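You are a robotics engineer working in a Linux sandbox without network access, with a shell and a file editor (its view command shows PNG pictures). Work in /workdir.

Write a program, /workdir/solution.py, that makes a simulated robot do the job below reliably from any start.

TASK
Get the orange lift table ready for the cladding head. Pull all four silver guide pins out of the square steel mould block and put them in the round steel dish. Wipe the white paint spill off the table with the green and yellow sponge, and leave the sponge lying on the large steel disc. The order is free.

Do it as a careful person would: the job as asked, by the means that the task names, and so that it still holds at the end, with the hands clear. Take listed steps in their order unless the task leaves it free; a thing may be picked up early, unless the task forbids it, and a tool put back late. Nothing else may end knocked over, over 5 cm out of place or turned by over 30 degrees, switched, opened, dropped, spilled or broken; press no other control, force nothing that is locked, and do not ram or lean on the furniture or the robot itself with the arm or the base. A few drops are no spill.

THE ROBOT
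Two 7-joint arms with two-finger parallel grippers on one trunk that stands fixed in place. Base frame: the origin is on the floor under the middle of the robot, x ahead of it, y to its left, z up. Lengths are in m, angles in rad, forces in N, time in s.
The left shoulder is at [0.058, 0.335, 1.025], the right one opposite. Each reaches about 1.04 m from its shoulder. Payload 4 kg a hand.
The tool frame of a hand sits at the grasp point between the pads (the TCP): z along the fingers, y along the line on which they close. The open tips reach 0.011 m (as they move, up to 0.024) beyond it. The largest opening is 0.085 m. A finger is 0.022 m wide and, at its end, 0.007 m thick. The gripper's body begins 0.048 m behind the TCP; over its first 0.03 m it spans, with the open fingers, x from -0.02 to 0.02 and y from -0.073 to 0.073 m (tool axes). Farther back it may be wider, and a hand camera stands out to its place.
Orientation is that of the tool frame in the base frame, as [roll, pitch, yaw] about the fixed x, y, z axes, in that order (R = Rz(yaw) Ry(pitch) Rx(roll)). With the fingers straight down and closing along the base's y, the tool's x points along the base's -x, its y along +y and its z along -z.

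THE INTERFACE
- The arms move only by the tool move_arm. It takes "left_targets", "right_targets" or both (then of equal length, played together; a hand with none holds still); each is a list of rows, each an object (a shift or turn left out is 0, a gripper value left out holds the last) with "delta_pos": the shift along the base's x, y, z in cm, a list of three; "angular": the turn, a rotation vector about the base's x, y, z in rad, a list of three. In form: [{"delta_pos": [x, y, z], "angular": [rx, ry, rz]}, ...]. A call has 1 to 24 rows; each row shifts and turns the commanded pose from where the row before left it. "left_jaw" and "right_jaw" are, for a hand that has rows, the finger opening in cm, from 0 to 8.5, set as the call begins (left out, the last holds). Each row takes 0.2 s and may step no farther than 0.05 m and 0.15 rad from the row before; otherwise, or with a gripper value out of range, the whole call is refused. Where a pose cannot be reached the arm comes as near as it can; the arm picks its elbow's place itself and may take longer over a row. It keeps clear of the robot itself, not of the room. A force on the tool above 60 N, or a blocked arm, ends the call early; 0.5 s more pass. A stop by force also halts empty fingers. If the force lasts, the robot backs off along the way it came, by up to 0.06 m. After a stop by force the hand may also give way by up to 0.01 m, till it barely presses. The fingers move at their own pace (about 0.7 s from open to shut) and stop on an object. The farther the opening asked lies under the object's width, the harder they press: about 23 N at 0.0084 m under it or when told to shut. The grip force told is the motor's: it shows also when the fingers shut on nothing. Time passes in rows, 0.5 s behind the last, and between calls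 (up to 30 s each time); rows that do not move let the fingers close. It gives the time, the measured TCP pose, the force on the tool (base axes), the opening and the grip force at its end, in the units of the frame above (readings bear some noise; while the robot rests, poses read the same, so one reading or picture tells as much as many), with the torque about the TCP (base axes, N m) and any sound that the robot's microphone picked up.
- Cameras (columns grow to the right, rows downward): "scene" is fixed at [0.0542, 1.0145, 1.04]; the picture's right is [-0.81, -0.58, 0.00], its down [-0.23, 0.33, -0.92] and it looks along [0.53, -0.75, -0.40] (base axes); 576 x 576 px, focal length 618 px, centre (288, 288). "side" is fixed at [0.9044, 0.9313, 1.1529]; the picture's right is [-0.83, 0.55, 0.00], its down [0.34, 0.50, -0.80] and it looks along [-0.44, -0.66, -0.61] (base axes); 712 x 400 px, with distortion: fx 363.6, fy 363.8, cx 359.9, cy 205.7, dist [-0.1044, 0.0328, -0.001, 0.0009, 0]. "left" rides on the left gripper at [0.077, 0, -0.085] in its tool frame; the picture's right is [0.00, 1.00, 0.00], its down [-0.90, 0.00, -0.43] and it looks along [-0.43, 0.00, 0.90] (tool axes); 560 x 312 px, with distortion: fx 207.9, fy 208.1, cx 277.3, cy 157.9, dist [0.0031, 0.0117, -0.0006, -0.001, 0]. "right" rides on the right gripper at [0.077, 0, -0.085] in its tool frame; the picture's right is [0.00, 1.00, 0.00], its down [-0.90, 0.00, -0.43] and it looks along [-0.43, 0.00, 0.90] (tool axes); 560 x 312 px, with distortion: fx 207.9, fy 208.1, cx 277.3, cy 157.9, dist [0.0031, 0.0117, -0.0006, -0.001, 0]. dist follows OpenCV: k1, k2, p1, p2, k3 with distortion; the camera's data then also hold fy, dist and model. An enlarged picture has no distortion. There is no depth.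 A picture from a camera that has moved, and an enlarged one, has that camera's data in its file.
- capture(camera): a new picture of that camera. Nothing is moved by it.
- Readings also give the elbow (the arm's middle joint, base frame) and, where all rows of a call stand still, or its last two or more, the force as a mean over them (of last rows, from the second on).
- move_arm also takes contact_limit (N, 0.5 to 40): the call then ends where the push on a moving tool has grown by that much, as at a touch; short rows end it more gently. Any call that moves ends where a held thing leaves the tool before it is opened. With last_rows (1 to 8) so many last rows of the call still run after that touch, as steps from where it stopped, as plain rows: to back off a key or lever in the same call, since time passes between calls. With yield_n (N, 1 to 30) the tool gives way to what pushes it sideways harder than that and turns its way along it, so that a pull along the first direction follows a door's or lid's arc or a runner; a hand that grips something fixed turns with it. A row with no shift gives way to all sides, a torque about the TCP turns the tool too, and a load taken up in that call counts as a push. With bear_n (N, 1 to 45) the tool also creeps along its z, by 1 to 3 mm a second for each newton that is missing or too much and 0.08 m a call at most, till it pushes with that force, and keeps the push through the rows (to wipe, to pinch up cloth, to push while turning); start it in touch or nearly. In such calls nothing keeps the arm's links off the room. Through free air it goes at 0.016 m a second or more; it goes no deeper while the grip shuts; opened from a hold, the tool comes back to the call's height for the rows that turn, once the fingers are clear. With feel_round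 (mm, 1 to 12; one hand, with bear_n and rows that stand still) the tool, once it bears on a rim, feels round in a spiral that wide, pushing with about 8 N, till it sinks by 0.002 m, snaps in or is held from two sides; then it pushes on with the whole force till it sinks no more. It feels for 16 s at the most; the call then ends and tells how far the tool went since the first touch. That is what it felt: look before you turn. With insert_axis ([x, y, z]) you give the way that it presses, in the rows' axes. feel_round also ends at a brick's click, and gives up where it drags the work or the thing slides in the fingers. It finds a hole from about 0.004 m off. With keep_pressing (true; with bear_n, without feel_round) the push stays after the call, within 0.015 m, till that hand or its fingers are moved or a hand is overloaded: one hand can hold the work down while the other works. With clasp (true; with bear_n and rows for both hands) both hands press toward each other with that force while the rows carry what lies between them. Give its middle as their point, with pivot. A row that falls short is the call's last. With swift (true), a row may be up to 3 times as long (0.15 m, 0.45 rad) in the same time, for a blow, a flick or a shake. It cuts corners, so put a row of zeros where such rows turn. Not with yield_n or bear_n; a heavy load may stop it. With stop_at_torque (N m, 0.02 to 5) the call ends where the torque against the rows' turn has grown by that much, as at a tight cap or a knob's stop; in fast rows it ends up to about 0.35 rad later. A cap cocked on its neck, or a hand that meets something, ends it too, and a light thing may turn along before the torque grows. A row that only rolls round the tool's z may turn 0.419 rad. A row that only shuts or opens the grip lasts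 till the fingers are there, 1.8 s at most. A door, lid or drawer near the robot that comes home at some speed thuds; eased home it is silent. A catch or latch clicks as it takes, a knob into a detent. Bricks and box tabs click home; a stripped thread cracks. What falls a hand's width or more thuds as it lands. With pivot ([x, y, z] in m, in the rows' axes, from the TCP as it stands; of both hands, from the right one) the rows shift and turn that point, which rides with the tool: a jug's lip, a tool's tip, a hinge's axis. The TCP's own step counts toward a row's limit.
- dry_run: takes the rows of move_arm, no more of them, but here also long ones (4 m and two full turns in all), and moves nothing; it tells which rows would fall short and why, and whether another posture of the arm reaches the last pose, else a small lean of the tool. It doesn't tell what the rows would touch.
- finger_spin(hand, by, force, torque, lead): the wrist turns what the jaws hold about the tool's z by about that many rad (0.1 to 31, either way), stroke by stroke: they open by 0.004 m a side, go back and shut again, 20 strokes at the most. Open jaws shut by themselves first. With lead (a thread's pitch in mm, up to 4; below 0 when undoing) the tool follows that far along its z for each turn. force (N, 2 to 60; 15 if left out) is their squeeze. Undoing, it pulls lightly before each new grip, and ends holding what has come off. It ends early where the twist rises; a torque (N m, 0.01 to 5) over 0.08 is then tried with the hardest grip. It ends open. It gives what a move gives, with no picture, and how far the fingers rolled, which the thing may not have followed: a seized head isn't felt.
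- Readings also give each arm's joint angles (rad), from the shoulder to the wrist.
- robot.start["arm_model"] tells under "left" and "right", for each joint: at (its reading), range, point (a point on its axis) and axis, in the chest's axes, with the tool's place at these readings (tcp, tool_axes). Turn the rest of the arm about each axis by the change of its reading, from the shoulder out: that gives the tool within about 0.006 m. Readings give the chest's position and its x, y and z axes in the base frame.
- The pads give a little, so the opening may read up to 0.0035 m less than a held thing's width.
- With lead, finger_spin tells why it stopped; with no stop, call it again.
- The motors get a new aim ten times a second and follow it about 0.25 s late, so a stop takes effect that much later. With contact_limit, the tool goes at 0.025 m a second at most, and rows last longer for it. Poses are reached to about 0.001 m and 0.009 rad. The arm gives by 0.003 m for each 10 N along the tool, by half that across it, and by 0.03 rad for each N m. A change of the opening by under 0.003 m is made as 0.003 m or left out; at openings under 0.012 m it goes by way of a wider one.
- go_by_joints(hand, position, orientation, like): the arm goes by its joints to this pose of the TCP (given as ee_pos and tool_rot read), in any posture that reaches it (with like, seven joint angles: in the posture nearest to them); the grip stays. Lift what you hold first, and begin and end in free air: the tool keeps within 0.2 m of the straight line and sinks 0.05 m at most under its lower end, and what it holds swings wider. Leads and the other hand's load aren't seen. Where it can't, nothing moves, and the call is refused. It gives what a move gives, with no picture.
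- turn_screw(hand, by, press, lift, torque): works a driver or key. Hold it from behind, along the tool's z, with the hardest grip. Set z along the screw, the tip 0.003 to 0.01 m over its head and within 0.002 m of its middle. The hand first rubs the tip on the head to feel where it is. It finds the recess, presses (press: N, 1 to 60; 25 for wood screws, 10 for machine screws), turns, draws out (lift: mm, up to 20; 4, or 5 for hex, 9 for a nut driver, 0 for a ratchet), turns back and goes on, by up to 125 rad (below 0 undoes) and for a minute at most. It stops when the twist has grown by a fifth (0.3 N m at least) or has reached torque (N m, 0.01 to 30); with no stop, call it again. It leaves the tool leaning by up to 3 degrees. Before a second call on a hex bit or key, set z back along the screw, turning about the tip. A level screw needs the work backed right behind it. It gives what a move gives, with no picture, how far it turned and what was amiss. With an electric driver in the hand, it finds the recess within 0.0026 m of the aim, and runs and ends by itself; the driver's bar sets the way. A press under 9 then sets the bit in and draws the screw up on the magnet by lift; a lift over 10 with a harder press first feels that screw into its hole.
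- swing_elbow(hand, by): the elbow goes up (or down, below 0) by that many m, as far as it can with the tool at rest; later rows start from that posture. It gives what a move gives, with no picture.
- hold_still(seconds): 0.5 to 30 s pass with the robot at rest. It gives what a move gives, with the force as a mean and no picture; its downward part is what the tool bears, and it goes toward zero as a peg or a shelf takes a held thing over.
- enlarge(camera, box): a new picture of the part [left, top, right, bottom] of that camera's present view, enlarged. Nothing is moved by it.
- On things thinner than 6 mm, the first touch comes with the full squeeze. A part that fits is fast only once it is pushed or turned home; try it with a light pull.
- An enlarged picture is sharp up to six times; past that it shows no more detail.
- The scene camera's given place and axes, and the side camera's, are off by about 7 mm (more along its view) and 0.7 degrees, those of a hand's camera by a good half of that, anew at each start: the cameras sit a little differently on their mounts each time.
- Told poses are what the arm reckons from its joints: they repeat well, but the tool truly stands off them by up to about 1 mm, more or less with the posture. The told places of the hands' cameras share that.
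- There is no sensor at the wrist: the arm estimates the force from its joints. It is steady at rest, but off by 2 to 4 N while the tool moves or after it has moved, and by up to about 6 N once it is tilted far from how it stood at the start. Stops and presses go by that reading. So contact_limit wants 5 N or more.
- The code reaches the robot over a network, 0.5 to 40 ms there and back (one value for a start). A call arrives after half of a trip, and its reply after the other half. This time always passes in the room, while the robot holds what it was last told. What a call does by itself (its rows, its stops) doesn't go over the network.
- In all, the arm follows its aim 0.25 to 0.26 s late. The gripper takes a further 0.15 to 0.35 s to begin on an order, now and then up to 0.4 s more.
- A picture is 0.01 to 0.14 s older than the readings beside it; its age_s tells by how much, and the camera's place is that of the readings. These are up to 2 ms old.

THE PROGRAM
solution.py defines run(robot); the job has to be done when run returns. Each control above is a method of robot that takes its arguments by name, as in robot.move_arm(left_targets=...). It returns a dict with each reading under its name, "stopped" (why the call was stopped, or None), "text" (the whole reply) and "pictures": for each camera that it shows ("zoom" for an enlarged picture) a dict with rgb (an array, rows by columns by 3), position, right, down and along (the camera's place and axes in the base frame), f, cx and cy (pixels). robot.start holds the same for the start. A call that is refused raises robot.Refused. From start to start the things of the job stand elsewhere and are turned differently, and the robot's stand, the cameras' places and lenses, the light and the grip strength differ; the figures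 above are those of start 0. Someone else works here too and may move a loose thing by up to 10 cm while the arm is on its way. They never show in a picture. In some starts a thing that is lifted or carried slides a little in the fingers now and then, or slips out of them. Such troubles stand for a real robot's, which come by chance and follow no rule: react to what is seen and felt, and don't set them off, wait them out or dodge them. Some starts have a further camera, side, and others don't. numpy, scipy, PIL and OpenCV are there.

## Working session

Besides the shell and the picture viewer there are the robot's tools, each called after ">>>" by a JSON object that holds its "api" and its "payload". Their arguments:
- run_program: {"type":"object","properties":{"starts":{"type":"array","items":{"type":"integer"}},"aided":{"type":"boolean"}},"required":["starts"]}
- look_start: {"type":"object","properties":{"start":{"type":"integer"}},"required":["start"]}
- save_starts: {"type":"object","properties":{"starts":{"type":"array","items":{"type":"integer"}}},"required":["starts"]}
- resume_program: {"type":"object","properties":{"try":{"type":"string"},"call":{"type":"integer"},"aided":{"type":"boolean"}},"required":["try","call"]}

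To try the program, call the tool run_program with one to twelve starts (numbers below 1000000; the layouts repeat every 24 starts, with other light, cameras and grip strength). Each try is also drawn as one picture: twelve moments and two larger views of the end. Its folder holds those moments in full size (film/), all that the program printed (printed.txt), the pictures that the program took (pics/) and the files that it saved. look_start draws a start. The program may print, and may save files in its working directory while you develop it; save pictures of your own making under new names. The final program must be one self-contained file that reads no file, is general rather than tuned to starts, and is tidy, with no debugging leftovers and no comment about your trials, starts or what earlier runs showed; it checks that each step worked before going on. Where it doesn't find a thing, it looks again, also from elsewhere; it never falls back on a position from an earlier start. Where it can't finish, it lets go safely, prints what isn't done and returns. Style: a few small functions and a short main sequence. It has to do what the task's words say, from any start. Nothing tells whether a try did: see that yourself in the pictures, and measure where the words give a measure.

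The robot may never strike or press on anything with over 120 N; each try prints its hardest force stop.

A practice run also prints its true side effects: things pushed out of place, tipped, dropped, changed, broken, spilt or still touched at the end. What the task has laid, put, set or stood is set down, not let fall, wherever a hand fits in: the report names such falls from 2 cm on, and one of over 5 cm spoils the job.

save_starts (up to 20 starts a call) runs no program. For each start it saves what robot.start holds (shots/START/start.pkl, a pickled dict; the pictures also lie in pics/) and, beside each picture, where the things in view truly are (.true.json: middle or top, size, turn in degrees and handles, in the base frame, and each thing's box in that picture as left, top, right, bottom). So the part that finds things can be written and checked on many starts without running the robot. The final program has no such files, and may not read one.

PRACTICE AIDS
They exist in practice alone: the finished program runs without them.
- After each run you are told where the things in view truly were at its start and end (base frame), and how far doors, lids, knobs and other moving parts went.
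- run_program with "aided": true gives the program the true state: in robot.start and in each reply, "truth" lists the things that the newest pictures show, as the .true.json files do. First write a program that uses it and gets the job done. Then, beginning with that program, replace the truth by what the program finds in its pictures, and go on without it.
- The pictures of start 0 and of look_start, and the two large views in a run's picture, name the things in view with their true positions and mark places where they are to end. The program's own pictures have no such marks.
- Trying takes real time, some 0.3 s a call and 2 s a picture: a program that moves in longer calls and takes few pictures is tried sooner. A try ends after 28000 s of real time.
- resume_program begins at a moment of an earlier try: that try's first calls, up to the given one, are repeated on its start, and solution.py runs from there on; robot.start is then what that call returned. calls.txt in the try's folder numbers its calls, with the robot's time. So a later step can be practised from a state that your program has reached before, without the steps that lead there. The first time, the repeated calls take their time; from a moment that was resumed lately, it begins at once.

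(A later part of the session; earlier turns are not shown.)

>>> {"api": "run_program", "payload": {"starts": [49,50,51,53,54,55,57,58,59,61,64,68]}}

```text
start 49: the program ran to its end; ended at 333 s after 151 calls; force stops 0; side effects: guide pin was let fall 2 cm into its place; picture: runs/010_start49/film.png
truly, at the start (base frame, m): guide pin middle [0.606, 0.348, 0.564], turned -135.0 degrees; steel parts dish middle [0.412, 0.131, 0.536], turned 158.0 degrees; guide pin middle [0.502, 0.232, 0.564], turned -135.0 degrees; guide pin middle [0.707, 0.257, 0.564], turned -135.0 degrees; guide pin middle [0.603, 0.141, 0.564], turned -135.0 degrees; sponge middle [0.64, 0.542, 0.531]; large steel disc middle [0.824, 0.459, 0.526], turned 161.0 degrees; mould block middle [0.605, 0.244, 0.54], turned -132.0 degrees; lift table top middle [0.635, 0.292, 0.507], slid to -0.0 (shut -0.16, open 0.16)
truly, at the end (base frame, m): guide pin middle [0.393, 0.112, 0.538], turned 53.0 degrees; steel parts dish middle [0.412, 0.131, 0.536], turned 158.0 degrees; guide pin middle [0.425, 0.176, 0.539], turned 109.0 degrees; guide pin middle [0.414, 0.141, 0.539], turned 62.0 degrees; guide pin middle [0.383, 0.094, 0.538], turned -121.0 degrees; sponge middle [0.826, 0.461, 0.553]; large steel disc middle [0.824, 0.459, 0.526], turned 161.0 degrees; lift table top middle [0.635, 0.292, 0.507], slid to -0.0 (shut -0.16, open 0.16); mould block middle [0.605, 0.244, 0.54], turned -132.0 degrees
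truly, parts that move: lift table top slides from -160 (shut) to 160 (open) mm: -0 at the start, -0 to -0 on the way, -0 at the end; inner lift cross arm turns from -22 (shut) to 26 (open) degrees: -0 at the start, -0 to -0 on the way, -0 at the end; outer lift cross arm turns from -22 (shut) to 26 (open) degrees: -0 at the start, -0 to -0 on the way, -0 at the end; right screen wing turns from 0 (shut) to 47 (open) degrees: -0 at the start, -0 to -0 on the way, -0 at the end; far inner jack crank turns from 0 (shut) to 1080 (open) degrees: -0 at the start, -0 to -0 on the way, -0 at the end; left screen wing turns from 0 (shut) to 25 (open) degrees: 0 at the start, 0 to 0 on the way, 0 at the end; lift pump plunger slides from 0 (shut) to 40 (open) mm: -0 at the start, -0 to -0 on the way, -0 at the end
Done.

start 50: the program ran to its end; ended at 275 s after 138 calls; force stops 0; side effects: none; picture: runs/010_start50/film.png
truly, at the start (base frame, m): guide pin middle [0.571, 0.312, 0.564], turned -135.0 degrees; steel parts dish middle [0.336, 0.18, 0.536], turned -135.0 degrees; guide pin middle [0.466, 0.196, 0.564], turned -135.0 degrees; guide pin middle [0.672, 0.221, 0.564], turned -135.0 degrees; guide pin middle [0.568, 0.105, 0.564], turned -135.0 degrees; sponge middle [0.643, 0.565, 0.531]; large steel disc middle [0.797, 0.415, 0.526], turned -21.0 degrees; mould block middle [0.569, 0.209, 0.54], turned -132.0 degrees; lift table top middle [0.599, 0.256, 0.507], slid to -0.0 (shut -0.16, open 0.16)
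truly, at the end (base frame, m): guide pin middle [0.341, 0.19, 0.538], turned -125.0 degrees; steel parts dish middle [0.336, 0.18, 0.536], turned -135.0 degrees; guide pin middle [0.349, 0.21, 0.538], turned -121.0 degrees; guide pin middle [0.327, 0.174, 0.538], turned -121.0 degrees; guide pin middle [0.317, 0.15, 0.538], turned -123.0 degrees; sponge middle [0.798, 0.415, 0.553]; large steel disc middle [0.797, 0.415, 0.526], turned -21.0 degrees; lift table top middle [0.599, 0.256, 0.507], slid to -0.0 (shut -0.16, open 0.16); mould block middle [0.569, 0.209, 0.54], turned -132.0 degrees
truly, parts that move: lift table top slides from -160 (shut) to 160 (open) mm: -0 at the start, -0 to -0 on the way, -0 at the end; inner lift cross arm turns from -22 (shut) to 26 (open) degrees: -0 at the start, -0 to -0 on the way, -0 at the end; outer lift cross arm turns from -22 (shut) to 26 (open) degrees: -0 at the start, -0 to -0 on the way, -0 at the end; right screen wing turns from 0 (shut) to 47 (open) degrees: -0 at the start, -0 to -0 on the way, -0 at the end; lowering valve knob turns from 0 (shut) to 90 (open) degrees: 0 at the start, 0 to 0 on the way, 0 at the end; lift pump plunger slides from 0 (shut) to 40 (open) mm: -0 at the start, -0 to -0 on the way, -0 at the end; far inner jack crank turns from 0 (shut) to 1080 (open) degrees: -0 at the start, -0 to -0 on the way, -0 at the end; far outer jack crank turns from 0 (shut) to 1080 (open) degrees: -0 at the start, -0 to -0 on the way, -0 at the end
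Done.

start 51: the program ran to its end; ended at 275 s after 137 calls; force stops 0; side effects: none; picture: runs/010_start51/film.png
truly, at the start (base frame, m): guide pin middle [0.571, 0.312, 0.564], turned -135.0 degrees; steel parts dish middle [0.346, 0.146, 0.536], turned -143.0 degrees; guide pin middle [0.466, 0.196, 0.564], turned -135.0 degrees; guide pin middle [0.672, 0.221, 0.564], turned -135.0 degrees; guide pin middle [0.568, 0.105, 0.564], turned -135.0 degrees; sponge middle [0.647, 0.384, 0.531]; large steel disc middle [0.818, 0.281, 0.526], turned -111.0 degrees; mould block middle [0.569, 0.209, 0.54], turned -132.0 degrees; lift table top middle [0.599, 0.256, 0.507], slid to -0.0 (shut -0.16, open 0.16)
truly, at the end (base frame, m): guide pin middle [0.349, 0.161, 0.538], turned -121.0 degrees; steel parts dish middle [0.346, 0.146, 0.536], turned -143.0 degrees; guide pin middle [0.361, 0.182, 0.539], turned -123.0 degrees; guide pin middle [0.333, 0.135, 0.538], turned -123.0 degrees; guide pin middle [0.322, 0.119, 0.538], turned -129.0 degrees; sponge middle [0.815, 0.282, 0.553]; large steel disc middle [0.818, 0.281, 0.526], turned -111.0 degrees; lift table top middle [0.599, 0.256, 0.507], slid to -0.0 (shut -0.16, open 0.16); mould block middle [0.569, 0.209, 0.54], turned -132.0 degrees
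truly, parts that move: lift table top slides from -160 (shut) to 160 (open) mm: -0 at the start, -0 to -0 on the way, -0 at the end; inner lift cross arm turns from -22 (shut) to 26 (open) degrees: -0 at the start, -0 to -0 on the way, -0 at the end; outer lift cross arm turns from -22 (shut) to 26 (open) degrees: -0 at the start, -0 to -0 on the way, -0 at the end; right screen wing turns from 0 (shut) to 47 (open) degrees: -0 at the start, -0 to -0 on the way, -0 at the end; left screen wing turns from 0 (shut) to 25 (open) degrees: 0 at the start, 0 to 0 on the way, 0 at the end
Done.

start 53: the program ran to its end; ended at 279 s after 138 calls; force stops 0; side effects: none; picture: runs/010_start53/film.png
truly, at the start (base frame, m): guide pin middle [0.606, 0.348, 0.564], turned -135.0 degrees; steel parts dish middle [0.39, 0.142, 0.536], turned -112.0 degrees; guide pin middle [0.502, 0.232, 0.564], turned -135.0 degrees; guide pin middle [0.707, 0.257, 0.564], turned -135.0 degrees; guide pin middle [0.603, 0.141, 0.564], turned -135.0 degrees; sponge middle [0.727, 0.602, 0.531]; large steel disc middle [0.826, 0.395, 0.526], turned 157.0 degrees; mould block middle [0.605, 0.244, 0.54], turned -132.0 degrees; lift table top middle [0.635, 0.292, 0.507], slid to -0.0 (shut -0.16, open 0.16)
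truly, at the end (base frame, m): guide pin middle [0.393, 0.156, 0.538], turned -115.0 degrees; steel parts dish middle [0.39, 0.142, 0.536], turned -112.0 degrees; guide pin middle [0.405, 0.174, 0.538], turned -114.0 degrees; guide pin middle [0.38, 0.139, 0.539], turned -125.0 degrees; guide pin middle [0.369, 0.113, 0.538], turned -127.0 degrees; sponge middle [0.827, 0.395, 0.553]; large steel disc middle [0.826, 0.395, 0.526], turned 157.0 degrees; lift table top middle [0.635, 0.292, 0.507], slid to -0.0 (shut -0.16, open 0.16); mould block middle [0.605, 0.244, 0.54], turned -132.0 degrees
truly, parts that move: lift table top slides from -160 (shut) to 160 (open) mm: -0 at the start, -0 to -0 on the way, -0 at the end; inner lift cross arm turns from -22 (shut) to 26 (open) degrees: -0 at the start, -0 to -0 on the way, -0 at the end; outer lift cross arm turns from -22 (shut) to 26 (open) degrees: -0 at the start, -0 to -0 on the way, -0 at the end; right screen wing turns from 0 (shut) to 47 (open) degrees: -0 at the start, -0 to -0 on the way, -0 at the end; lowering valve knob turns from 0 (shut) to 90 (open) degrees: 0 at the start, 0 to 0 on the way, 0 at the end; lift pump plunger slides from 0 (shut) to 40 (open) mm: -0 at the start, -0 to -0 on the way, -0 at the end; far outer jack crank turns from 0 (shut) to 1080 (open) degrees: -0 at the start, -0 to -0 on the way, -0 at the end; left screen wing turns from 0 (shut) to 25 (open) degrees: 0 at the start, 0 to 0 on the way, 0 at the end
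Done.

start 54: the program ran to its end; ended at 277 s after 140 calls; force stops 0; side effects: none; picture: runs/010_start54/film.png
truly, at the start (base frame, m): guide pin middle [0.571, 0.312, 0.564], turned -135.0 degrees; steel parts dish middle [0.286, 0.184, 0.536], turned -108.0 degrees; guide pin middle [0.466, 0.196, 0.564], turned -135.0 degrees; guide pin middle [0.672, 0.221, 0.564], turned -135.0 degrees; guide pin middle [0.568, 0.105, 0.564], turned -135.0 degrees; sponge middle [0.627, 0.517, 0.531]; large steel disc middle [0.802, 0.394, 0.526], turned 130.0 degrees; mould block middle [0.569, 0.209, 0.54], turned -132.0 degrees; lift table top middle [0.599, 0.256, 0.507], slid to -0.0 (shut -0.16, open 0.16)
truly, at the end (base frame, m): guide pin middle [0.291, 0.197, 0.539], turned -122.0 degrees; steel parts dish middle [0.286, 0.184, 0.536], turned -108.0 degrees; guide pin middle [0.305, 0.225, 0.539], turned 69.0 degrees; guide pin middle [0.28, 0.179, 0.539], turned -126.0 degrees; guide pin middle [0.257, 0.153, 0.539], turned -128.0 degrees; sponge middle [0.803, 0.394, 0.553]; large steel disc middle [0.802, 0.394, 0.526], turned 130.0 degrees; lift table top middle [0.599, 0.256, 0.507], slid to -0.0 (shut -0.16, open 0.16); mould block middle [0.569, 0.209, 0.54], turned -132.0 degrees
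truly, parts that move: lift table top slides from -160 (shut) to 160 (open) mm: -0 at the start, -0 to -0 on the way, -0 at the end; outer lift cross arm turns from -22 (shut) to 26 (open) degrees: -0 at the start, -0 to -0 on the way, -0 at the end; right screen wing turns from 0 (shut) to 47 (open) degrees: -0 at the start, -0 to -0 on the way, -0 at the end; lowering valve knob turns from 0 (shut) to 90 (open) degrees: 0 at the start, 0 to 0 on the way, 0 at the end; lift pump plunger slides from 0 (shut) to 40 (open) mm: -0 at the start, -0 to -0 on the way, -0 at the end; left screen wing turns from 0 (shut) to 25 (open) degrees: 0 at the start, 0 to 0 on the way, 0 at the end
Done.

start 55: the program ran to its end; ended at 279 s after 139 calls; force stops 0; side effects: none; picture: runs/010_start55/film.png
truly, at the start (base frame, m): guide pin middle [0.571, 0.312, 0.564], turned -135.0 degrees; steel parts dish middle [0.401, 0.055, 0.536], turned -120.0 degrees; guide pin middle [0.466, 0.196, 0.564], turned -135.0 degrees; guide pin middle [0.672, 0.221, 0.564], turned -135.0 degrees; guide pin middle [0.568, 0.105, 0.564], turned -135.0 degrees; sponge middle [0.648, 0.605, 0.531]; large steel disc middle [0.863, 0.364, 0.526], turned -144.0 degrees; mould block middle [0.569, 0.209, 0.54], turned -132.0 degrees; lift table top middle [0.599, 0.256, 0.507], slid to -0.0 (shut -0.16, open 0.16)
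truly, at the end (base frame, m): guide pin middle [0.406, 0.066, 0.538], turned -133.0 degrees; steel parts dish middle [0.401, 0.055, 0.536], turned -120.0 degrees; guide pin middle [0.42, 0.083, 0.538], turned -132.0 degrees; guide pin middle [0.394, 0.049, 0.539], turned -131.0 degrees; guide pin middle [0.376, 0.032, 0.538], turned -138.0 degrees; sponge middle [0.865, 0.362, 0.553]; large steel disc middle [0.863, 0.364, 0.526], turned -144.0 degrees; lift table top middle [0.599, 0.256, 0.507], slid to -0.0 (shut -0.16, open 0.16); mould block middle [0.569, 0.209, 0.54], turned -132.0 degrees
truly, parts that move: lift table top slides from -160 (shut) to 160 (open) mm: -0 at the start, -0 to -0 on the way, -0 at the end; inner lift cross arm turns from -22 (shut) to 26 (open) degrees: -0 at the start, -0 to -0 on the way, -0 at the end; outer lift cross arm turns from -22 (shut) to 26 (open) degrees: -0 at the start, -0 to -0 on the way, -0 at the end; right screen wing turns from 0 (shut) to 47 (open) degrees: -0 at the start, -0 to -0 on the way, -0 at the end; far outer jack crank turns from 0 (shut) to 1080 (open) degrees: -0 at the start, -0 to -0 on the way, -0 at the end; far inner jack crank turns from 0 (shut) to 1080 (open) degrees: -0 at the start, -0 to -0 on the way, -0 at the end; lowering valve knob turns from 0 (shut) to 90 (open) degrees: 0 at the start, 0 to 0 on the way, 0 at the end; lift pump plunger slides from 0 (shut) to 40 (open) mm: -0 at the start, -0 to -0 on the way, -0 at the end
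Done.

start 57: the program ran to its end; ended at 273 s after 139 calls; force stops 0; side effects: none; picture: runs/010_start57/film.png
truly, at the start (base frame, m): guide pin middle [0.571, 0.312, 0.564], turned -135.0 degrees; steel parts dish middle [0.315, 0.148, 0.536], turned 31.0 degrees; guide pin middle [0.466, 0.196, 0.564], turned -135.0 degrees; guide pin middle [0.672, 0.221, 0.564], turned -135.0 degrees; guide pin middle [0.568, 0.105, 0.564], turned -135.0 degrees; sponge middle [0.813, 0.484, 0.531]; large steel disc middle [0.639, 0.547, 0.526], turned -63.0 degrees; mould block middle [0.569, 0.209, 0.54], turned -132.0 degrees
truly, at the end (base frame, m): guide pin middle [0.318, 0.163, 0.538], turned -131.0 degrees; steel parts dish middle [0.315, 0.148, 0.536], turned 31.0 degrees; guide pin middle [0.324, 0.188, 0.539], turned -109.0 degrees; guide pin middle [0.307, 0.14, 0.538], turned -127.0 degrees; guide pin middle [0.289, 0.126, 0.538], turned -132.0 degrees; sponge middle [0.638, 0.549, 0.553]; large steel disc middle [0.639, 0.547, 0.526], turned -63.0 degrees; lift table top middle [0.599, 0.256, 0.507], slid to -0.0 (shut -0.16, open 0.16); mould block middle [0.569, 0.209, 0.54], turned -132.0 degrees
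truly, parts that move: lift table top slides from -160 (shut) to 160 (open) mm: -0 at the start, -0 to -0 on the way, -0 at the end; inner lift cross arm turns from -22 (shut) to 26 (open) degrees: -0 at the start, -0 to -0 on the way, -0 at the end; outer lift cross arm turns from -22 (shut) to 26 (open) degrees: -0 at the start, -0 to -0 on the way, -0 at the end; right screen wing turns from 0 (shut) to 47 (open) degrees: -0 at the start, -0 to -0 on the way, -0 at the end; lowering valve knob turns from 0 (shut) to 90 (open) degrees: 0 at the start, 0 to 0 on the way, 0 at the end; left screen wing turns from 0 (shut) to 25 (open) degrees: 0 at the start, 0 to 0 on the way, 0 at the end; lift pump plunger slides from 0 (shut) to 40 (open) mm: -0 at the start, -0 to -0 on the way, -0 at the end; far inner jack crank turns from 0 (shut) to 1080 (open) degrees: -0 at the start, -0 to -0 on the way, -0 at the end
Done.

start 58: the program ran to its end; ended at 298 s after 148 calls; force stops 0; side effects: none; picture: runs/010_start58/film.png
truly, at the start (base frame, m): guide pin middle [0.606, 0.277, 0.564], turned -135.0 degrees; steel parts dish middle [0.344, 0.117, 0.536], turned 31.0 degrees; guide pin middle [0.502, 0.161, 0.564], turned -135.0 degrees; guide pin middle [0.707, 0.186, 0.564], turned -135.0 degrees; guide pin middle [0.603, 0.07, 0.564], turned -135.0 degrees; sponge middle [0.656, 0.537, 0.531]; large steel disc middle [0.815, 0.38, 0.526], turned 64.0 degrees; mould block middle [0.605, 0.173, 0.54], turned -132.0 degrees
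truly, at the end (base frame, m): guide pin middle [0.344, 0.126, 0.538], turned -134.0 degrees; steel parts dish middle [0.344, 0.117, 0.536], turned 30.0 degrees; guide pin middle [0.356, 0.15, 0.539], turned -126.0 degrees; guide pin middle [0.321, 0.119, 0.539], turned -139.0 degrees; guide pin middle [0.311, 0.084, 0.539], turned -119.0 degrees; sponge middle [0.816, 0.382, 0.553]; large steel disc middle [0.815, 0.38, 0.526], turned 64.0 degrees; lift table top middle [0.635, 0.221, 0.507], slid to -0.0 (shut -0.16, open 0.16); mould block middle [0.605, 0.173, 0.54], turned -132.0 degrees
truly, parts that move: lift table top slides from -160 (shut) to 160 (open) mm: -0 at the start, -0 to -0 on the way, -0 at the end; inner lift cross arm turns from -22 (shut) to 26 (open) degrees: -0 at the start, -0 to -0 on the way, -0 at the end; outer lift cross arm turns from -22 (shut) to 26 (open) degrees: -0 at the start, -0 to -0 on the way, -0 at the end; right screen wing turns from 0 (shut) to 47 (open) degrees: -0 at the start, -0 to -0 on the way, -0 at the end; far inner jack crank turns from 0 (shut) to 1080 (open) degrees: -0 at the start, -0 to -0 on the way, -0 at the end; lowering valve knob turns from 0 (shut) to 90 (open) degrees: 0 at the start, 0 to 0 on the way, 0 at the end; far outer jack crank turns from 0 (shut) to 1080 (open) degrees: -0 at the start, -0 to -0 on the way, -0 at the end; lift pump plunger slides from 0 (shut) to 40 (open) mm: -0 at the start, -0 to -0 on the way, -0 at the end
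move_pin: the thing did not come along
Done.

start 59: the program ran to its end; ended at 278 s after 139 calls; force stops 0; side effects: none; picture: runs/010_start59/film.png
truly, at the start (base frame, m): guide pin middle [0.571, 0.312, 0.564], turned -135.0 degrees; steel parts dish middle [0.356, 0.126, 0.536], turned -50.0 degrees; guide pin middle [0.466, 0.196, 0.564], turned -135.0 degrees; guide pin middle [0.672, 0.221, 0.564], turned -135.0 degrees; guide pin middle [0.568, 0.105, 0.564], turned -135.0 degrees; sponge middle [0.658, 0.456, 0.531]; large steel disc middle [0.797, 0.329, 0.526], turned -178.0 degrees; mould block middle [0.569, 0.209, 0.54], turned -132.0 degrees; lift table top middle [0.599, 0.256, 0.507], slid to -0.0 (shut -0.16, open 0.16)
truly, at the end (base frame, m): guide pin middle [0.346, 0.152, 0.539], turned -134.0 degrees; steel parts dish middle [0.356, 0.126, 0.536], turned -50.0 degrees; guide pin middle [0.371, 0.158, 0.539], turned -129.0 degrees; guide pin middle [0.349, 0.124, 0.538], turned -125.0 degrees; guide pin middle [0.326, 0.091, 0.538], turned -126.0 degrees; sponge middle [0.796, 0.327, 0.553]; large steel disc middle [0.797, 0.329, 0.526], turned -178.0 degrees; lift table top middle [0.599, 0.256, 0.507], slid to -0.0 (shut -0.16, open 0.16); mould block middle [0.569, 0.209, 0.54], turned -132.0 degrees
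truly, parts that move: lift table top slides from -160 (shut) to 160 (open) mm: -0 at the start, -0 to -0 on the way, -0 at the end; inner lift cross arm turns from -22 (shut) to 26 (open) degrees: -0 at the start, -0 to -0 on the way, -0 at the end; outer lift cross arm turns from -22 (shut) to 26 (open) degrees: -0 at the start, -0 to -0 on the way, -0 at the end; right screen wing turns from 0 (shut) to 47 (open) degrees: -0 at the start, -0 to -0 on the way, -0 at the end; lift pump plunger slides from 0 (shut) to 40 (open) mm: -0 at the start, -0 to -0 on the way, -0 at the end; left screen wing turns from 0 (shut) to 25 (open) degrees: 0 at the start, 0 to 0 on the way, 0 at the end
Done.

start 61: the program ran to its end; ended at 279 s after 138 calls; force stops 0; side effects: none; picture: runs/010_start61/film.png
truly, at the start (base frame, m): guide pin middle [0.606, 0.277, 0.564], turned -135.0 degrees; steel parts dish middle [0.349, 0.197, 0.536], turned 135.0 degrees; guide pin middle [0.502, 0.161, 0.564], turned -135.0 degrees; guide pin middle [0.707, 0.186, 0.564], turned -135.0 degrees; guide pin middle [0.603, 0.07, 0.564], turned -135.0 degrees; sponge middle [0.657, 0.468, 0.531]; large steel disc middle [0.906, 0.281, 0.526], turned 24.0 degrees; mould block middle [0.605, 0.173, 0.54], turned -132.0 degrees; lift table top middle [0.635, 0.221, 0.507], slid to -0.0 (shut -0.16, open 0.16)
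truly, at the end (base frame, m): guide pin middle [0.319, 0.178, 0.538], turned -121.0 degrees; steel parts dish middle [0.349, 0.197, 0.536], turned 135.0 degrees; guide pin middle [0.358, 0.231, 0.538], turned -117.0 degrees; guide pin middle [0.342, 0.19, 0.539], turned -116.0 degrees; guide pin middle [0.351, 0.212, 0.538], turned -117.0 degrees; sponge middle [0.904, 0.282, 0.553]; large steel disc middle [0.906, 0.281, 0.526], turned 24.0 degrees; lift table top middle [0.635, 0.221, 0.507], slid to -0.0 (shut -0.16, open 0.16); mould block middle [0.605, 0.173, 0.54], turned -132.0 degrees
truly, parts that move: lift table top slides from -160 (shut) to 160 (open) mm: -0 at the start, -0 to -0 on the way, -0 at the end; inner lift cross arm turns from -22 (shut) to 26 (open) degrees: -0 at the start, -0 to -0 on the way, -0 at the end; outer lift cross arm turns from -22 (shut) to 26 (open) degrees: -0 at the start, -0 to -0 on the way, -0 at the end; right screen wing turns from 0 (shut) to 47 (open) degrees: -0 at the start, -0 to -0 on the way, -0 at the end; lowering valve knob turns from 0 (shut) to 90 (open) degrees: 0 at the start, 0 to 0 on the way, 0 at the end; lift ram rod slides from -80 (shut) to 160 (open) mm: -0 at the start, -0 to -0 on the way, -0 at the end; lift pump plunger slides from 0 (shut) to 40 (open) mm: -0 at the start, -0 to -0 on the way, -0 at the end; left screen wing turns from 0 (shut) to 25 (open) degrees: 0 at the start, 0 to 0 on the way, 0 at the end
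Done.

start 64: the program ran to its end; ended at 272 s after 139 calls; force stops 0; side effects: none; picture: runs/010_start64/film.png
truly, at the start (base frame, m): guide pin middle [0.642, 0.312, 0.564], turned -135.0 degrees; steel parts dish middle [0.457, 0.071, 0.536], turned 121.0 degrees; guide pin middle [0.537, 0.196, 0.564], turned -135.0 degrees; guide pin middle [0.743, 0.221, 0.564], turned -135.0 degrees; guide pin middle [0.638, 0.105, 0.564], turned -135.0 degrees; sponge middle [0.74, 0.588, 0.531]; large steel disc middle [0.835, 0.442, 0.526], turned 44.0 degrees; mould block middle [0.64, 0.209, 0.54], turned -132.0 degrees; lift table top middle [0.67, 0.256, 0.507], slid to -0.0 (shut -0.16, open 0.16)
truly, at the end (base frame, m): guide pin middle [0.462, 0.081, 0.538], turned -128.0 degrees; steel parts dish middle [0.458, 0.071, 0.536], turned 121.0 degrees; guide pin middle [0.47, 0.102, 0.539], turned -122.0 degrees; guide pin middle [0.446, 0.064, 0.538], turned -126.0 degrees; guide pin middle [0.437, 0.044, 0.538], turned -130.0 degrees; sponge middle [0.835, 0.442, 0.553]; large steel disc middle [0.835, 0.442, 0.526], turned 44.0 degrees; lift table top middle [0.67, 0.256, 0.507], slid to -0.0 (shut -0.16, open 0.16); mould block middle [0.64, 0.209, 0.54], turned -132.0 degrees
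truly, parts that move: lift table top slides from -160 (shut) to 160 (open) mm: -0 at the start, -0 to -0 on the way, -0 at the end; inner lift cross arm turns from -22 (shut) to 26 (open) degrees: -0 at the start, -0 to -0 on the way, -0 at the end; outer lift cross arm turns from -22 (shut) to 26 (open) degrees: -0 at the start, -0 to -0 on the way, -0 at the end; right screen wing turns from 0 (shut) to 47 (open) degrees: -0 at the start, -0 to -0 on the way, -0 at the end; lift pump plunger slides from 0 (shut) to 40 (open) mm: -0 at the start, -0 to -0 on the way, -0 at the end; far outer jack crank turns from 0 (shut) to 1080 (open) degrees: -0 at the start, -0 to -0 on the way, -0 at the end; far inner jack crank turns from 0 (shut) to 1080 (open) degrees: -0 at the start, -0 to -0 on the way, -0 at the end; lift ram rod slides from -80 (shut) to 160 (open) mm: -0 at the start, -0 to -0 on the way, -0 at the end
Done.

start 68: the program ran to its end; ended at 573 s after 229 calls; force stops 0; side effects: none; picture: runs/010_start68/film.png
truly, at the start (base frame, m): guide pin middle [0.571, 0.312, 0.564], turned -135.0 degrees; steel parts dish middle [0.334, 0.255, 0.536], turned 137.0 degrees; guide pin middle [0.466, 0.196, 0.564], turned -135.0 degrees; guide pin middle [0.672, 0.221, 0.564], turned -135.0 degrees; guide pin middle [0.568, 0.105, 0.564], turned -135.0 degrees; sponge middle [0.614, 0.547, 0.531]; large steel disc middle [0.682, 0.386, 0.526], turned -47.0 degrees; mould block middle [0.569, 0.209, 0.54], turned -132.0 degrees; lift table top middle [0.599, 0.256, 0.507], slid to -0.0 (shut -0.16, open 0.16)
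truly, at the end (base frame, m): guide pin middle [0.314, 0.217, 0.539], turned -113.0 degrees; steel parts dish middle [0.334, 0.255, 0.536], turned 137.0 degrees; guide pin middle [0.335, 0.29, 0.538], turned -106.0 degrees; guide pin middle [0.329, 0.246, 0.539], turned -112.0 degrees; guide pin middle [0.337, 0.268, 0.538], turned -107.0 degrees; sponge middle [0.681, 0.386, 0.553]; large steel disc middle [0.682, 0.386, 0.526], turned -47.0 degrees; lift table top middle [0.599, 0.256, 0.507], slid to -0.0 (shut -0.16, open 0.16); mould block middle [0.569, 0.209, 0.54], turned -132.0 degrees
truly, parts that move: lift table top slides from -160 (shut) to 160 (open) mm: -0 at the start, -0 to -0 on the way, -0 at the end; inner lift cross arm turns from -22 (shut) to 26 (open) degrees: -0 at the start, -0 to -0 on the way, -0 at the end; outer lift cross arm turns from -22 (shut) to 26 (open) degrees: -0 at the start, -0 to -0 on the way, -0 at the end; right screen wing turns from 0 (shut) to 47 (open) degrees: -0 at the start, -0 to -0 on the way, -0 at the end; lowering valve knob turns from 0 (shut) to 90 (open) degrees: 0 at the start, 0 to 0 on the way, 0 at the end; far inner jack crank turns from 0 (shut) to 1080 (open) degrees: -0 at the start, -0 to -0 on the way, -0 at the end; far outer jack crank turns from 0 (shut) to 1080 (open) degrees: -0 at the start, -0 to -0 on the way, -0 at the end
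clear_spill: some paint is left
clear_spill: some paint is left
clear_spill: some paint is left
clear_spill: some paint is left
Done.
```

```bash
cd /workdir; grep -h WALL runs/010*/trace.txt | cut -c1-150; for s in 49 58 68; do echo == $s; grep -E "TROUBLE|TEXT|paint \[|wipe plan" runs/010_start$s/trace.txt | cut -c1-250; done; grep -B6 -A14 TROUBLE runs/010_start58/trace.txt | cut -c1-420; python dev/pics.py paint_left 5 0.85 runs/010_start68 runs/010_start49
```

```text
WALL 1242.621 {'move_arm': 1179.0442469120026, 'enlarge': 53.62778949737549} cpu 9.866
WALL 1074.934 {'move_arm': 1010.4180295467377, 'enlarge': 56.222919940948486} cpu 9.176
WALL 1074.402 {'move_arm': 1017.1880526542664, 'enlarge': 48.86222195625305} cpu 9.121
WALL 1086.196 {'move_arm': 1019.6599690914154, 'enlarge': 58.006486654281616} cpu 9.34
WALL 1069.459 {'move_arm': 1007.1952021121979, 'enlarge': 54.07851481437683} cpu 9.076
WALL 1121.246 {'move_arm': 1055.1339528560638, 'enlarge': 57.59902906417847} cpu 8.87
WALL 1114.005 {'move_arm': 1047.531137228012, 'enlarge': 55.51970434188843} cpu 9.64
WALL 1119.33 {'move_arm': 1053.593558549881, 'enlarge': 57.11851525306702} cpu 9.054
WALL 1165.666 {'move_arm': 1104.6619601249695, 'enlarge': 50.728129625320435} cpu 9.401
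WALL 1149.682 {'move_arm': 1086.3343904018402, 'enlarge': 52.6789333820343} cpu 9.502
WALL 1130.435 {'move_arm': 1069.475394487381, 'enlarge': 52.15284991264343} cpu 8.875
WALL 1660.617 {'move_arm': 1586.0101239681244, 'enlarge': 58.04440712928772} cpu 15.897
== 49
paint [13459, 148, 65, 29, 22, 18, 9]
paint [9951, 69, 9]
wipe plan [0.0044, 0.0042, 0.0045, 0.0044, 0.0046, 0.0048, 0.0051, 0.0056, 0.0057, 0.0052, 0.0051, 0.0049, 0.0044]
paint [40, 9]
paint [36]
== 58
TROUBLE move_pin the thing did not come along
paint [11520, 166, 65, 9]
paint [9922, 9]
wipe plan [0.0042, 0.0039, 0.0034, 0.0037, 0.0038, 0.004, 0.0048, 0.0058, 0.0063, 0.0063, 0.0055, 0.0056, 0.0045]
paint [13]
paint [9]
== 68
paint [12728, 321, 173, 135, 126, 49, 45, 33]
paint [10068, 27]
wipe plan [0.004, 0.0048, 0.0056, 0.006, 0.0053, 0.0055, 0.0069, 0.008, 0.0079, 0.0067, 0.0055, 0.0049, 0.0047]
paint [1318, 36, 22, 20, 13, 13, 9]
TROUBLE clear_spill some paint is left
paint [960, 177, 31, 27, 20, 18, 13, 13]
wipe plan [0.005, 0.0057, 0.0058, 0.0053, 0.0054, 0.0057, 0.0049, 0.0042, 0.0043, 0.0036, 0.0036, 0.0042, 0.0047]
paint [1638, 49, 27, 18, 18, 9, 9]
TROUBLE clear_spill some paint is left
paint [1176, 344, 27, 24, 13, 9, 9, 9]
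wipe plan [0.005, 0.0058, 0.0058, 0.0052, 0.0054, 0.0056, 0.0048, 0.0044, 0.0045, 0.0041, 0.0039, 0.0046, 0.0051]
paint [1635, 76, 31, 13]
TROUBLE clear_spill some paint is left
paint [1554, 42, 31, 13, 9]
wipe plan [0.0049, 0.0057, 0.0058, 0.0051, 0.0056, 0.0057, 0.0048, 0.0042, 0.0042, 0.0038, 0.0035, 0.0044, 0.0047]
paint [1968, 38, 27]
TROUBLE clear_spill some paint is left
paint [22]
#53 99.5 jaw<come_round<pull_pin 2 {'left_jaw': 5.0} [0.5484, 0.2826, 0.8244] [3.138, -0.213, -0.108] F [-0.1, 1.1, -0.3] w 0.051 0.0  
#54 101.1 travel<come_round<pull_pin 5  [0.5996, 0.2783, 0.6599] [3.141, -0.52, -0.107] F [1.7, 0.6, -0.7] w 0.051 0.1  
#55 104.5 come_round<pull_pin<move_pin 14 {'contact_limit': 12} [0.5997, 0.2775, 0.5937] [-3.138, -0.52, -0.108] F [0.8, 1.9, 0.8] w 0.051 0.1  
#56 106.0 jaw<take<pull_pin 2 {'left_jaw': 0.0} [0.5992, 0.2778, 0.5938] [-3.138, -0.52, -0.101] F [1.2, 1.8, 0.1] w 0.021 43.1  
#57 107.9 take<pull_pin<move_pin 9 {'contact_limit': 30} [0.5993, 0.2784, 0.6264] [-3.14, -0.52, -0.1] F [2.3, 1.2, -0.7] w 0.0 33.4 stopped in row 8 (left hand): the held thing left the tool; the commanded pose is now the measured one 
#58 109.4 jaw<take<pull_pin 2 {'left_jaw': 3.0} [0.599, 0.2785, 0.6263] [-3.14, -0.52, -0.1] F [2.3, 1.3, -0.6] w 0.03 0.1  
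TROUBLE move_pin the thing did not come along
#59 110.3 rise<travel<look 2  [0.599, 0.2784, 0.66] [-3.14, -0.52, -0.1] F [1.8, 0.8, -0.9] w 0.03 0.0  
#60 111.9 travel<look<see_head 5  [0.5482, 0.2835, 0.8238] [-3.14, -0.222, -0.107] F [0.3, 1.8, -1.1] w 0.03 0.1  
#61 enlarge {'camera': 'left', 'box': [251, 81, 303, 135]}
match pin 3 [0.6056 0.2762 0.5929 0.    ] 0.453 0.423
pin light 0.052
#62 113.5 jaw<come_round<pull_pin 2 {'left_jaw': 5.0} [0.5475, 0.2828, 0.8237] [3.141, -0.22, -0.107] F [-0.3, 2.4, -0.3] w 0.05 0.0  
#63 115.2 travel<come_round<pull_pin 5  [0.6, 0.2771, 0.6598] [-3.14, -0.515, -0.108] F [1.5, 1.2, -0.5] w 0.05 0.1  
#64 118.6 come_round<pull_pin<move_pin 14 {'contact_limit': 12} [0.5995, 0.2766, 0.5953] [3.138, -0.52, -0.105] F [1.6, 1.8, 1.7] w 0.05 0.1  
#65 120.3 jaw<take<pull_pin 2 {'left_jaw': 0.0} [0.5995, 0.2767, 0.5952] [3.138, -0.52, -0.105] F [1.8, 2.0, 1.8] w 0.021 43.8  
#66 122.6 take<pull_pin<move_pin 9 {'contact_limit': 30} [0.6, 0.277, 0.6346] [3.138, -0.52, -0.105] F [0.9, 1.7, -2.6] w 0.021 43.2  
#67 123.6 rise<travel<look 2  [0.5996, 0.277, 0.6602] [3.136, -0.52, -0.105] F [1.2, 1.2, -2.2] w 0.021 43.4  
#68 126.1 travel<look<find 10  [0.3056, 0.1469, 0.6619] [-3.136, -0.112, -0.653] F [0.5, -0.2, -0.4] w 0.021 43.8  
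#69 enlarge {'camera': 'left', 'box': [117, 0, 437, 249]}
match dish [0.3434 0.118  0.5569 0.    ] 0.634 0.629
```

View /workdir/dev/a.png

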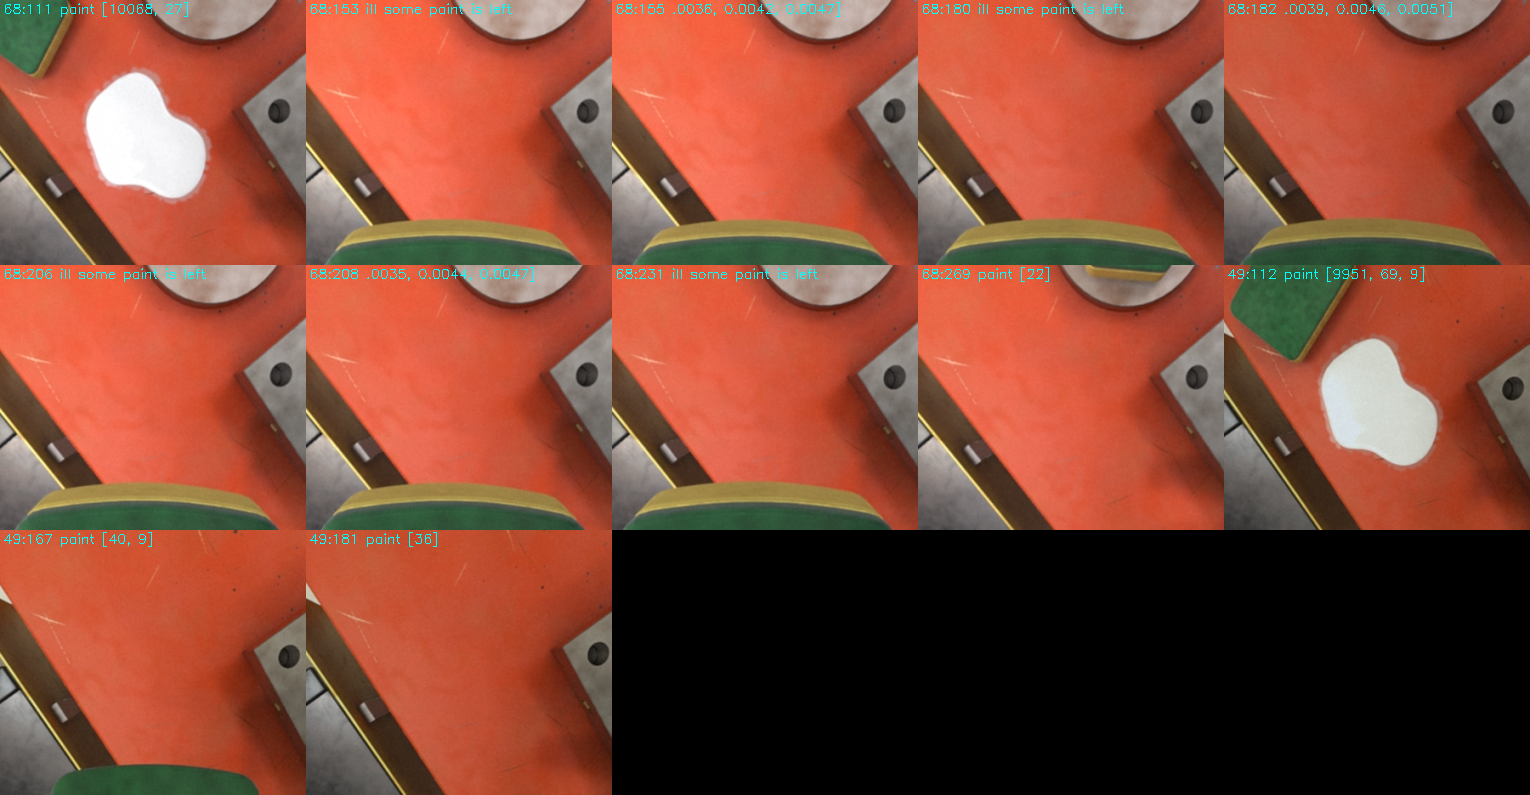

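```bash
cd /workdir && grep -v -E "enlarge|wipe<" runs/010_start49/trace.txt | sed -n '18,100p' | cut -c1-175
```

```text
match dish [0.4169 0.132  0.5559 0.    ] 0.657 0.642
match disc [0.8234 0.459  0.5359 0.    ] 0.899 0.898
match sponge [0.6408 0.5435 0.5374 2.7273] 0.923 0.867
match sponge [0.6407 0.5402 0.5459 2.7238] 0.927 0.879
#17 36.1 travel<look<see_head 9  [0.4468, 0.2432, 0.8225] [-3.138, -0.213, -0.232] F [-2.2, -1.2, 0.2] w 0.085 0.0  
match pin 1 [0.5038 0.231  0.5919 0.    ] 0.347 0.347
pin light 0.089
#19 37.6 jaw<come_round<pull_pin 2 {'left_jaw': 5.0} [0.4467, 0.2432, 0.8226] [-3.138, -0.213, -0.232] F [-1.8, -1.5, -0.3] w 0.05 0.2  
#20 39.9 travel<come_round<pull_pin 5  [0.499, 0.2324, 0.6593] [3.142, -0.52, -0.232] F [-1.5, -1.6, -0.2] w 0.05 0.1  
#21 43.2 come_round<pull_pin<move_pin 14 {'contact_limit': 12} [0.4969, 0.2322, 0.5928] [3.135, -0.524, -0.224] F [-2.0, -1.7, 1.0] w 0.05 0.1  
#22 44.7 jaw<take<pull_pin 2 {'left_jaw': 0.0} [0.4968, 0.2323, 0.5929] [3.135, -0.524, -0.224] F [-1.9, -1.4, 1.4] w 0.021 35.9  
#23 47.0 take<pull_pin<move_pin 9 {'contact_limit': 30} [0.4972, 0.2323, 0.6325] [3.135, -0.524, -0.224] F [-1.7, -0.8, -0.8] w 0.021 35.6  
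#24 47.9 rise<travel<look 2  [0.4966, 0.2323, 0.6594] [3.136, -0.523, -0.223] F [-2.1, -1.4, -1.7] w 0.021 35.7  
#25 49.4 travel<look<find 5  [0.3671, 0.1606, 0.6582] [-3.138, -0.213, -0.513] F [-1.3, -1.1, -1.3] w 0.02 35.5  
match dish [0.4136 0.1305 0.5559 0.    ] 0.64 0.615
#27 51.9 travel<lower<set_down 6  [0.442, 0.1489, 0.6597] [3.14, 0.522, -0.522] F [-0.5, -0.2, -2.8] w 0.02 36.1  
#28 53.2 lower<set_down<move_pin 4  [0.4419, 0.15, 0.5998] [3.142, 0.517, -0.52] F [-1.5, 0.1, -0.5] w 0.02 35.4  
#29 55.5 lower<set_down<move_pin 9 {'contact_limit': 6} [0.4433, 0.1501, 0.5679] [-3.141, 0.522, -0.52] F [-0.4, -0.8, 3.7] w 0.02 36.0  
#30 57.6 jaw<set_down<move_pin 2 {'left_jaw': 3.0} [0.4433, 0.1501, 0.568] [-3.141, 0.522, -0.52] F [-1.4, -0.4, -0.8] w 0.03 0.1  
#31 59.1 rise<set_down<move_pin 5  [0.4426, 0.1507, 0.6576] [-3.141, 0.52, -0.52] F [0.9, 0.2, 0.7] w 0.03 0.1  
#32 61.0 travel<look<find 6  [0.3634, 0.1589, 0.786] [-3.141, -0.216, -0.524] F [-2.3, -1.8, 0.4] w 0.03 0.0  
match dish [0.4142 0.1312 0.5559 0.    ] 0.765 0.756
#34 62.8 travel<look<see_head 6  [0.5514, 0.16, 0.8223] [3.136, -0.21, -0.341] F [-1.2, 0.2, 1.4] w 0.03 0.1  
match pin 2 [0.6062 0.1409 0.5919 0.    ] 0.349 0.325
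pin light 0.024
#36 64.3 jaw<come_round<pull_pin 2 {'left_jaw': 5.0} [0.5511, 0.1599, 0.8231] [3.138, -0.211, -0.341] F [-1.9, -1.5, 0.2] w 0.05 0.1  
#37 66.0 travel<come_round<pull_pin 5  [0.6006, 0.1422, 0.6594] [-3.138, -0.518, -0.346] F [-1.2, -0.4, 0.1] w 0.05 0.1  
#38 69.3 come_round<pull_pin<move_pin 14 {'contact_limit': 12} [0.6007, 0.144, 0.5934] [3.141, -0.523, -0.335] F [-2.8, -0.6, 0.1] w 0.05 0.1  
#39 71.0 jaw<take<pull_pin 2 {'left_jaw': 0.0} [0.6005, 0.1438, 0.5933] [3.141, -0.523, -0.335] F [-2.5, -1.8, 0.3] w 0.021 35.8  
#40 73.3 take<pull_pin<move_pin 9 {'contact_limit': 30} [0.6002, 0.1437, 0.6323] [3.141, -0.523, -0.335] F [-2.0, -1.6, -1.5] w 0.021 36.2  
#41 74.3 rise<travel<look 2  [0.6005, 0.144, 0.6595] [3.141, -0.523, -0.333] F [-2.7, -1.7, -1.3] w 0.021 35.7  
#42 76.2 travel<look<find 7  [0.364, 0.1596, 0.6585] [-3.136, -0.214, -0.522] F [-1.4, -1.0, -0.6] w 0.021 36.0  
match dish [0.4134 0.1309 0.5559 0.    ] 0.673 0.665
#44 78.4 travel<lower<set_down 6  [0.4108, 0.0963, 0.6593] [3.131, 0.516, -0.526] F [0.2, 1.9, -1.7] w 0.021 36.1  
#45 79.7 lower<set_down<move_pin 4  [0.4115, 0.0962, 0.6] [-3.14, 0.518, -0.518] F [-0.6, -0.8, -0.6] w 0.021 36.2  
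#46 82.0 lower<set_down<move_pin 9 {'contact_limit': 6} [0.4105, 0.0974, 0.5674] [-3.138, 0.527, -0.524] F [-1.5, 1.3, 2.5] w 0.02 36.1  
#47 83.3 jaw<set_down<move_pin 2 {'left_jaw': 3.0} [0.4103, 0.0971, 0.5661] [-3.138, 0.527, -0.524] F [0.2, 0.8, -1.4] w 0.03 0.0  
#48 84.8 rise<set_down<move_pin 5  [0.4109, 0.0977, 0.6602] [-3.138, 0.526, -0.524] F [-0.4, 0.0, 1.2] w 0.03 0.1  
#49 86.5 travel<look<find 6  [0.3629, 0.1598, 0.7856] [3.14, -0.216, -0.524] F [-2.6, -0.2, 0.4] w 0.03 0.1  
match dish [0.414  0.1325 0.5559 0.    ] 0.761 0.732
#51 88.7 travel<look<see_head 8  [0.5504, 0.3463, 0.8221] [3.138, -0.213, 0.026] F [-2.1, -0.3, -1.0] w 0.03 0.0  
match pin 3 [0.6096 0.3494 0.5919 0.    ] 0.442 0.442
pin light 0.068
#53 90.0 jaw<come_round<pull_pin 2 {'left_jaw': 5.0} [0.5502, 0.3458, 0.8228] [3.141, -0.213, 0.028] F [-3.0, -1.5, -0.1] w 0.05 0.0  
#54 91.6 travel<come_round<pull_pin 5  [0.6024, 0.3495, 0.6579] [-3.14, -0.52, 0.023] F [-2.5, 0.0, -0.4] w 0.05 0.2  
#55 94.7 come_round<pull_pin<move_pin 13 {'contact_limit': 12} [0.6039, 0.3492, 0.5941] [-3.14, -0.522, 0.023] F [-2.5, -3.3, 1.8] w 0.05 0.0  
#56 96.2 jaw<take<pull_pin 2 {'left_jaw': 0.0} [0.6038, 0.3488, 0.5946] [-3.14, -0.522, 0.021] F [-2.0, -2.1, 0.5] w 0.021 35.5  
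#57 98.5 take<pull_pin<move_pin 9 {'contact_limit': 30} [0.6038, 0.349, 0.6338] [-3.14, -0.52, 0.023] F [-1.4, -2.2, -1.8] w 0.021 36.1  
#58 99.5 rise<travel<look 2  [0.6042, 0.3495, 0.6591] [-3.14, -0.52, 0.023] F [-1.3, -1.8, -0.6] w 0.021 35.8  
#59 101.8 travel<look<find 9  [0.3644, 0.1607, 0.659] [3.141, -0.216, -0.513] F [-2.1, -2.1, -1.4] w 0.021 36.3  
match dish [0.4147 0.1311 0.5559 0.    ] 0.686 0.656
#61 103.9 travel<lower<set_down 6  [0.433, 0.1321, 0.6587] [3.135, 0.52, -0.525] F [-0.3, -0.5, -2.4] w 0.021 36.1  
#62 105.2 lower<set_down<move_pin 4  [0.4337, 0.1339, 0.6013] [-3.138, 0.518, -0.512] F [-0.2, 0.6, 0.0] w 0.021 35.9  
#63 107.5 lower<set_down<move_pin 9 {'contact_limit': 6} [0.4336, 0.1323, 0.576] [-3.138, 0.517, -0.52] F [-0.6, 0.4, 0.8] w 0.021 35.8 stopped in row 9 (left hand): the force
#64 108.6 lower<set_down<move_pin 3 {'contact_limit': 6} [0.4337, 0.1325, 0.5761] [-3.136, 0.519, -0.52] F [-0.9, 1.0, -0.4] w 0.021 35.8 stopped in row 3 (left hand): the for
#65 109.9 jaw<set_down<move_pin 2 {'left_jaw': 3.0} [0.4327, 0.1333, 0.5762] [-3.136, 0.519, -0.52] F [-0.8, 1.4, 0.0] w 0.03 0.2  
#66 111.4 rise<set_down<move_pin 5  [0.4323, 0.1334, 0.6589] [-3.138, 0.517, -0.52] F [0.2, 0.9, -1.0] w 0.03 0.1  
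#67 113.1 travel<look<find 6  [0.3655, 0.159, 0.7863] [3.136, -0.211, -0.52] F [-0.7, -1.4, -1.2] w 0.03 0.0  
match dish [0.4139 0.1312 0.5559 0.    ] 0.764 0.756
#69 115.4 travel<look<see_head 9  [0.6513, 0.2647, 0.8222] [3.137, -0.213, -0.119] F [-2.6, -0.7, 1.6] w 0.03 0.1  
match pin 4 [0.7093 0.2565 0.5919 0.    ] 0.372 0.365
pin light 0.06
#71 116.8 jaw<come_round<pull_pin 2 {'left_jaw': 5.0} [0.6516, 0.2647, 0.8221] [3.138, -0.213, -0.119] F [-2.0, -1.2, 1.3] w 0.05 0.1  
#72 118.4 travel<come_round<pull_pin 5  [0.7024, 0.2569, 0.6595] [3.141, -0.519, -0.12] F [-2.5, -0.4, -0.3] w 0.05 0.1  
#73 121.8 come_round<pull_pin<move_pin 14 {'contact_limit': 12} [0.705, 0.2567, 0.594] [3.141, -0.519, -0.12] F [-1.1, -0.6, -0.3] w 0.05 0.1  
#74 123.2 jaw<take<pull_pin 2 {'left_jaw': 0.0} [0.7044, 0.2564, 0.5935] [-3.136, -0.52, -0.12] F [-1.3, -0.7, 1.3] w 0.021 36.5  
#75 125.6 take<pull_pin<move_pin 9 {'contact_limit': 30} [0.7044, 0.2567, 0.6333] [-3.136, -0.522, -0.12] F [-1.7, -1.5, -1.6] w 0.021 35.7  
#76 126.5 rise<travel<look 2  [0.7051, 0.2568, 0.6592] [-3.136, -0.522, -0.12] F [-2.1, -3.7, -2.1] w 0.021 36.2  
#77 129.3 travel<look<find 11  [0.3631, 0.1599, 0.6588] [-3.14, -0.21, -0.518] F [-2.4, 0.0, -2.5] w 0.021 36.3  
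match dish [0.4143 0.1308 0.5559 0.    ] 0.692 0.687
#79 131.5 travel<lower<set_down 6  [0.4226, 0.1132, 0.6584] [3.136, 0.518, -0.52] F [-1.1, -0.4, -1.1] w 0.021 36.1  
#80 132.8 lower<set_down<move_pin 4  [0.4223, 0.1144, 0.6011] [-3.138, 0.515, -0.523] F [-0.2, 1.8, -2.5] w 0.021 36.1  
#81 134.8 lower<set_down<move_pin 9 {'contact_limit': 6} [0.4214, 0.1143, 0.5795] [3.142, 0.52, -0.524] F [-0.1, 1.6, -0.7] w 0.02 35.8 stopped in row 8 (left hand): the force
#82 136.1 lower<set_down<move_pin 4 {'contact_limit': 6} [0.4214, 0.1143, 0.5755] [3.14, 0.524, -0.524] F [0.9, 0.0, 0.1] w 0.02 35.9 stopped in row 4 (left hand): the force o
#83 137.2 lower<set_down<move_pin 3 {'contact_limit': 6} [0.4214, 0.1144, 0.5755] [3.14, 0.524, -0.517] F [-0.5, 1.1, 0.4] w 0.02 36.3 stopped in row 3 (left hand): the force 
#84 138.3 jaw<set_down<move_pin 2 {'left_jaw': 3.0} [0.4216, 0.1141, 0.5758] [3.14, 0.524, -0.517] F [0.1, 0.1, -0.2] w 0.03 0.3  
#85 139.8 rise<set_down<move_pin 5  [0.421, 0.1138, 0.6584] [3.14, 0.518, -0.515] F [-0.7, 1.5, -0.1] w 0.03 0.1  
#86 141.5 travel<look<find 6  [0.3648, 0.1594, 0.7864] [-3.142, -0.215, -0.52] F [-3.1, -2.4, 0.1] w 0.03 0.1  
match dish [0.4143 0.1294 0.5559 0.    ] 0.76 0.737
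#88 144.6 travel<look<overviews 12  [0.5926, 0.3353, 1.0644] [-3.137, -0.216, -0.77] F [-1.8, -1.1, 0.2] w 0.03 0.1  
paint [13459, 148, 65, 29, 22, 18, 9]
#90 147.2 travel<look<paint_left 9  [0.4969, 0.4412, 0.8436] [3.136, -0.059, 0.236] F [-2.3, -1.1, -0.1] w 0.03 0.1  
paint [9951, 69, 9]
```

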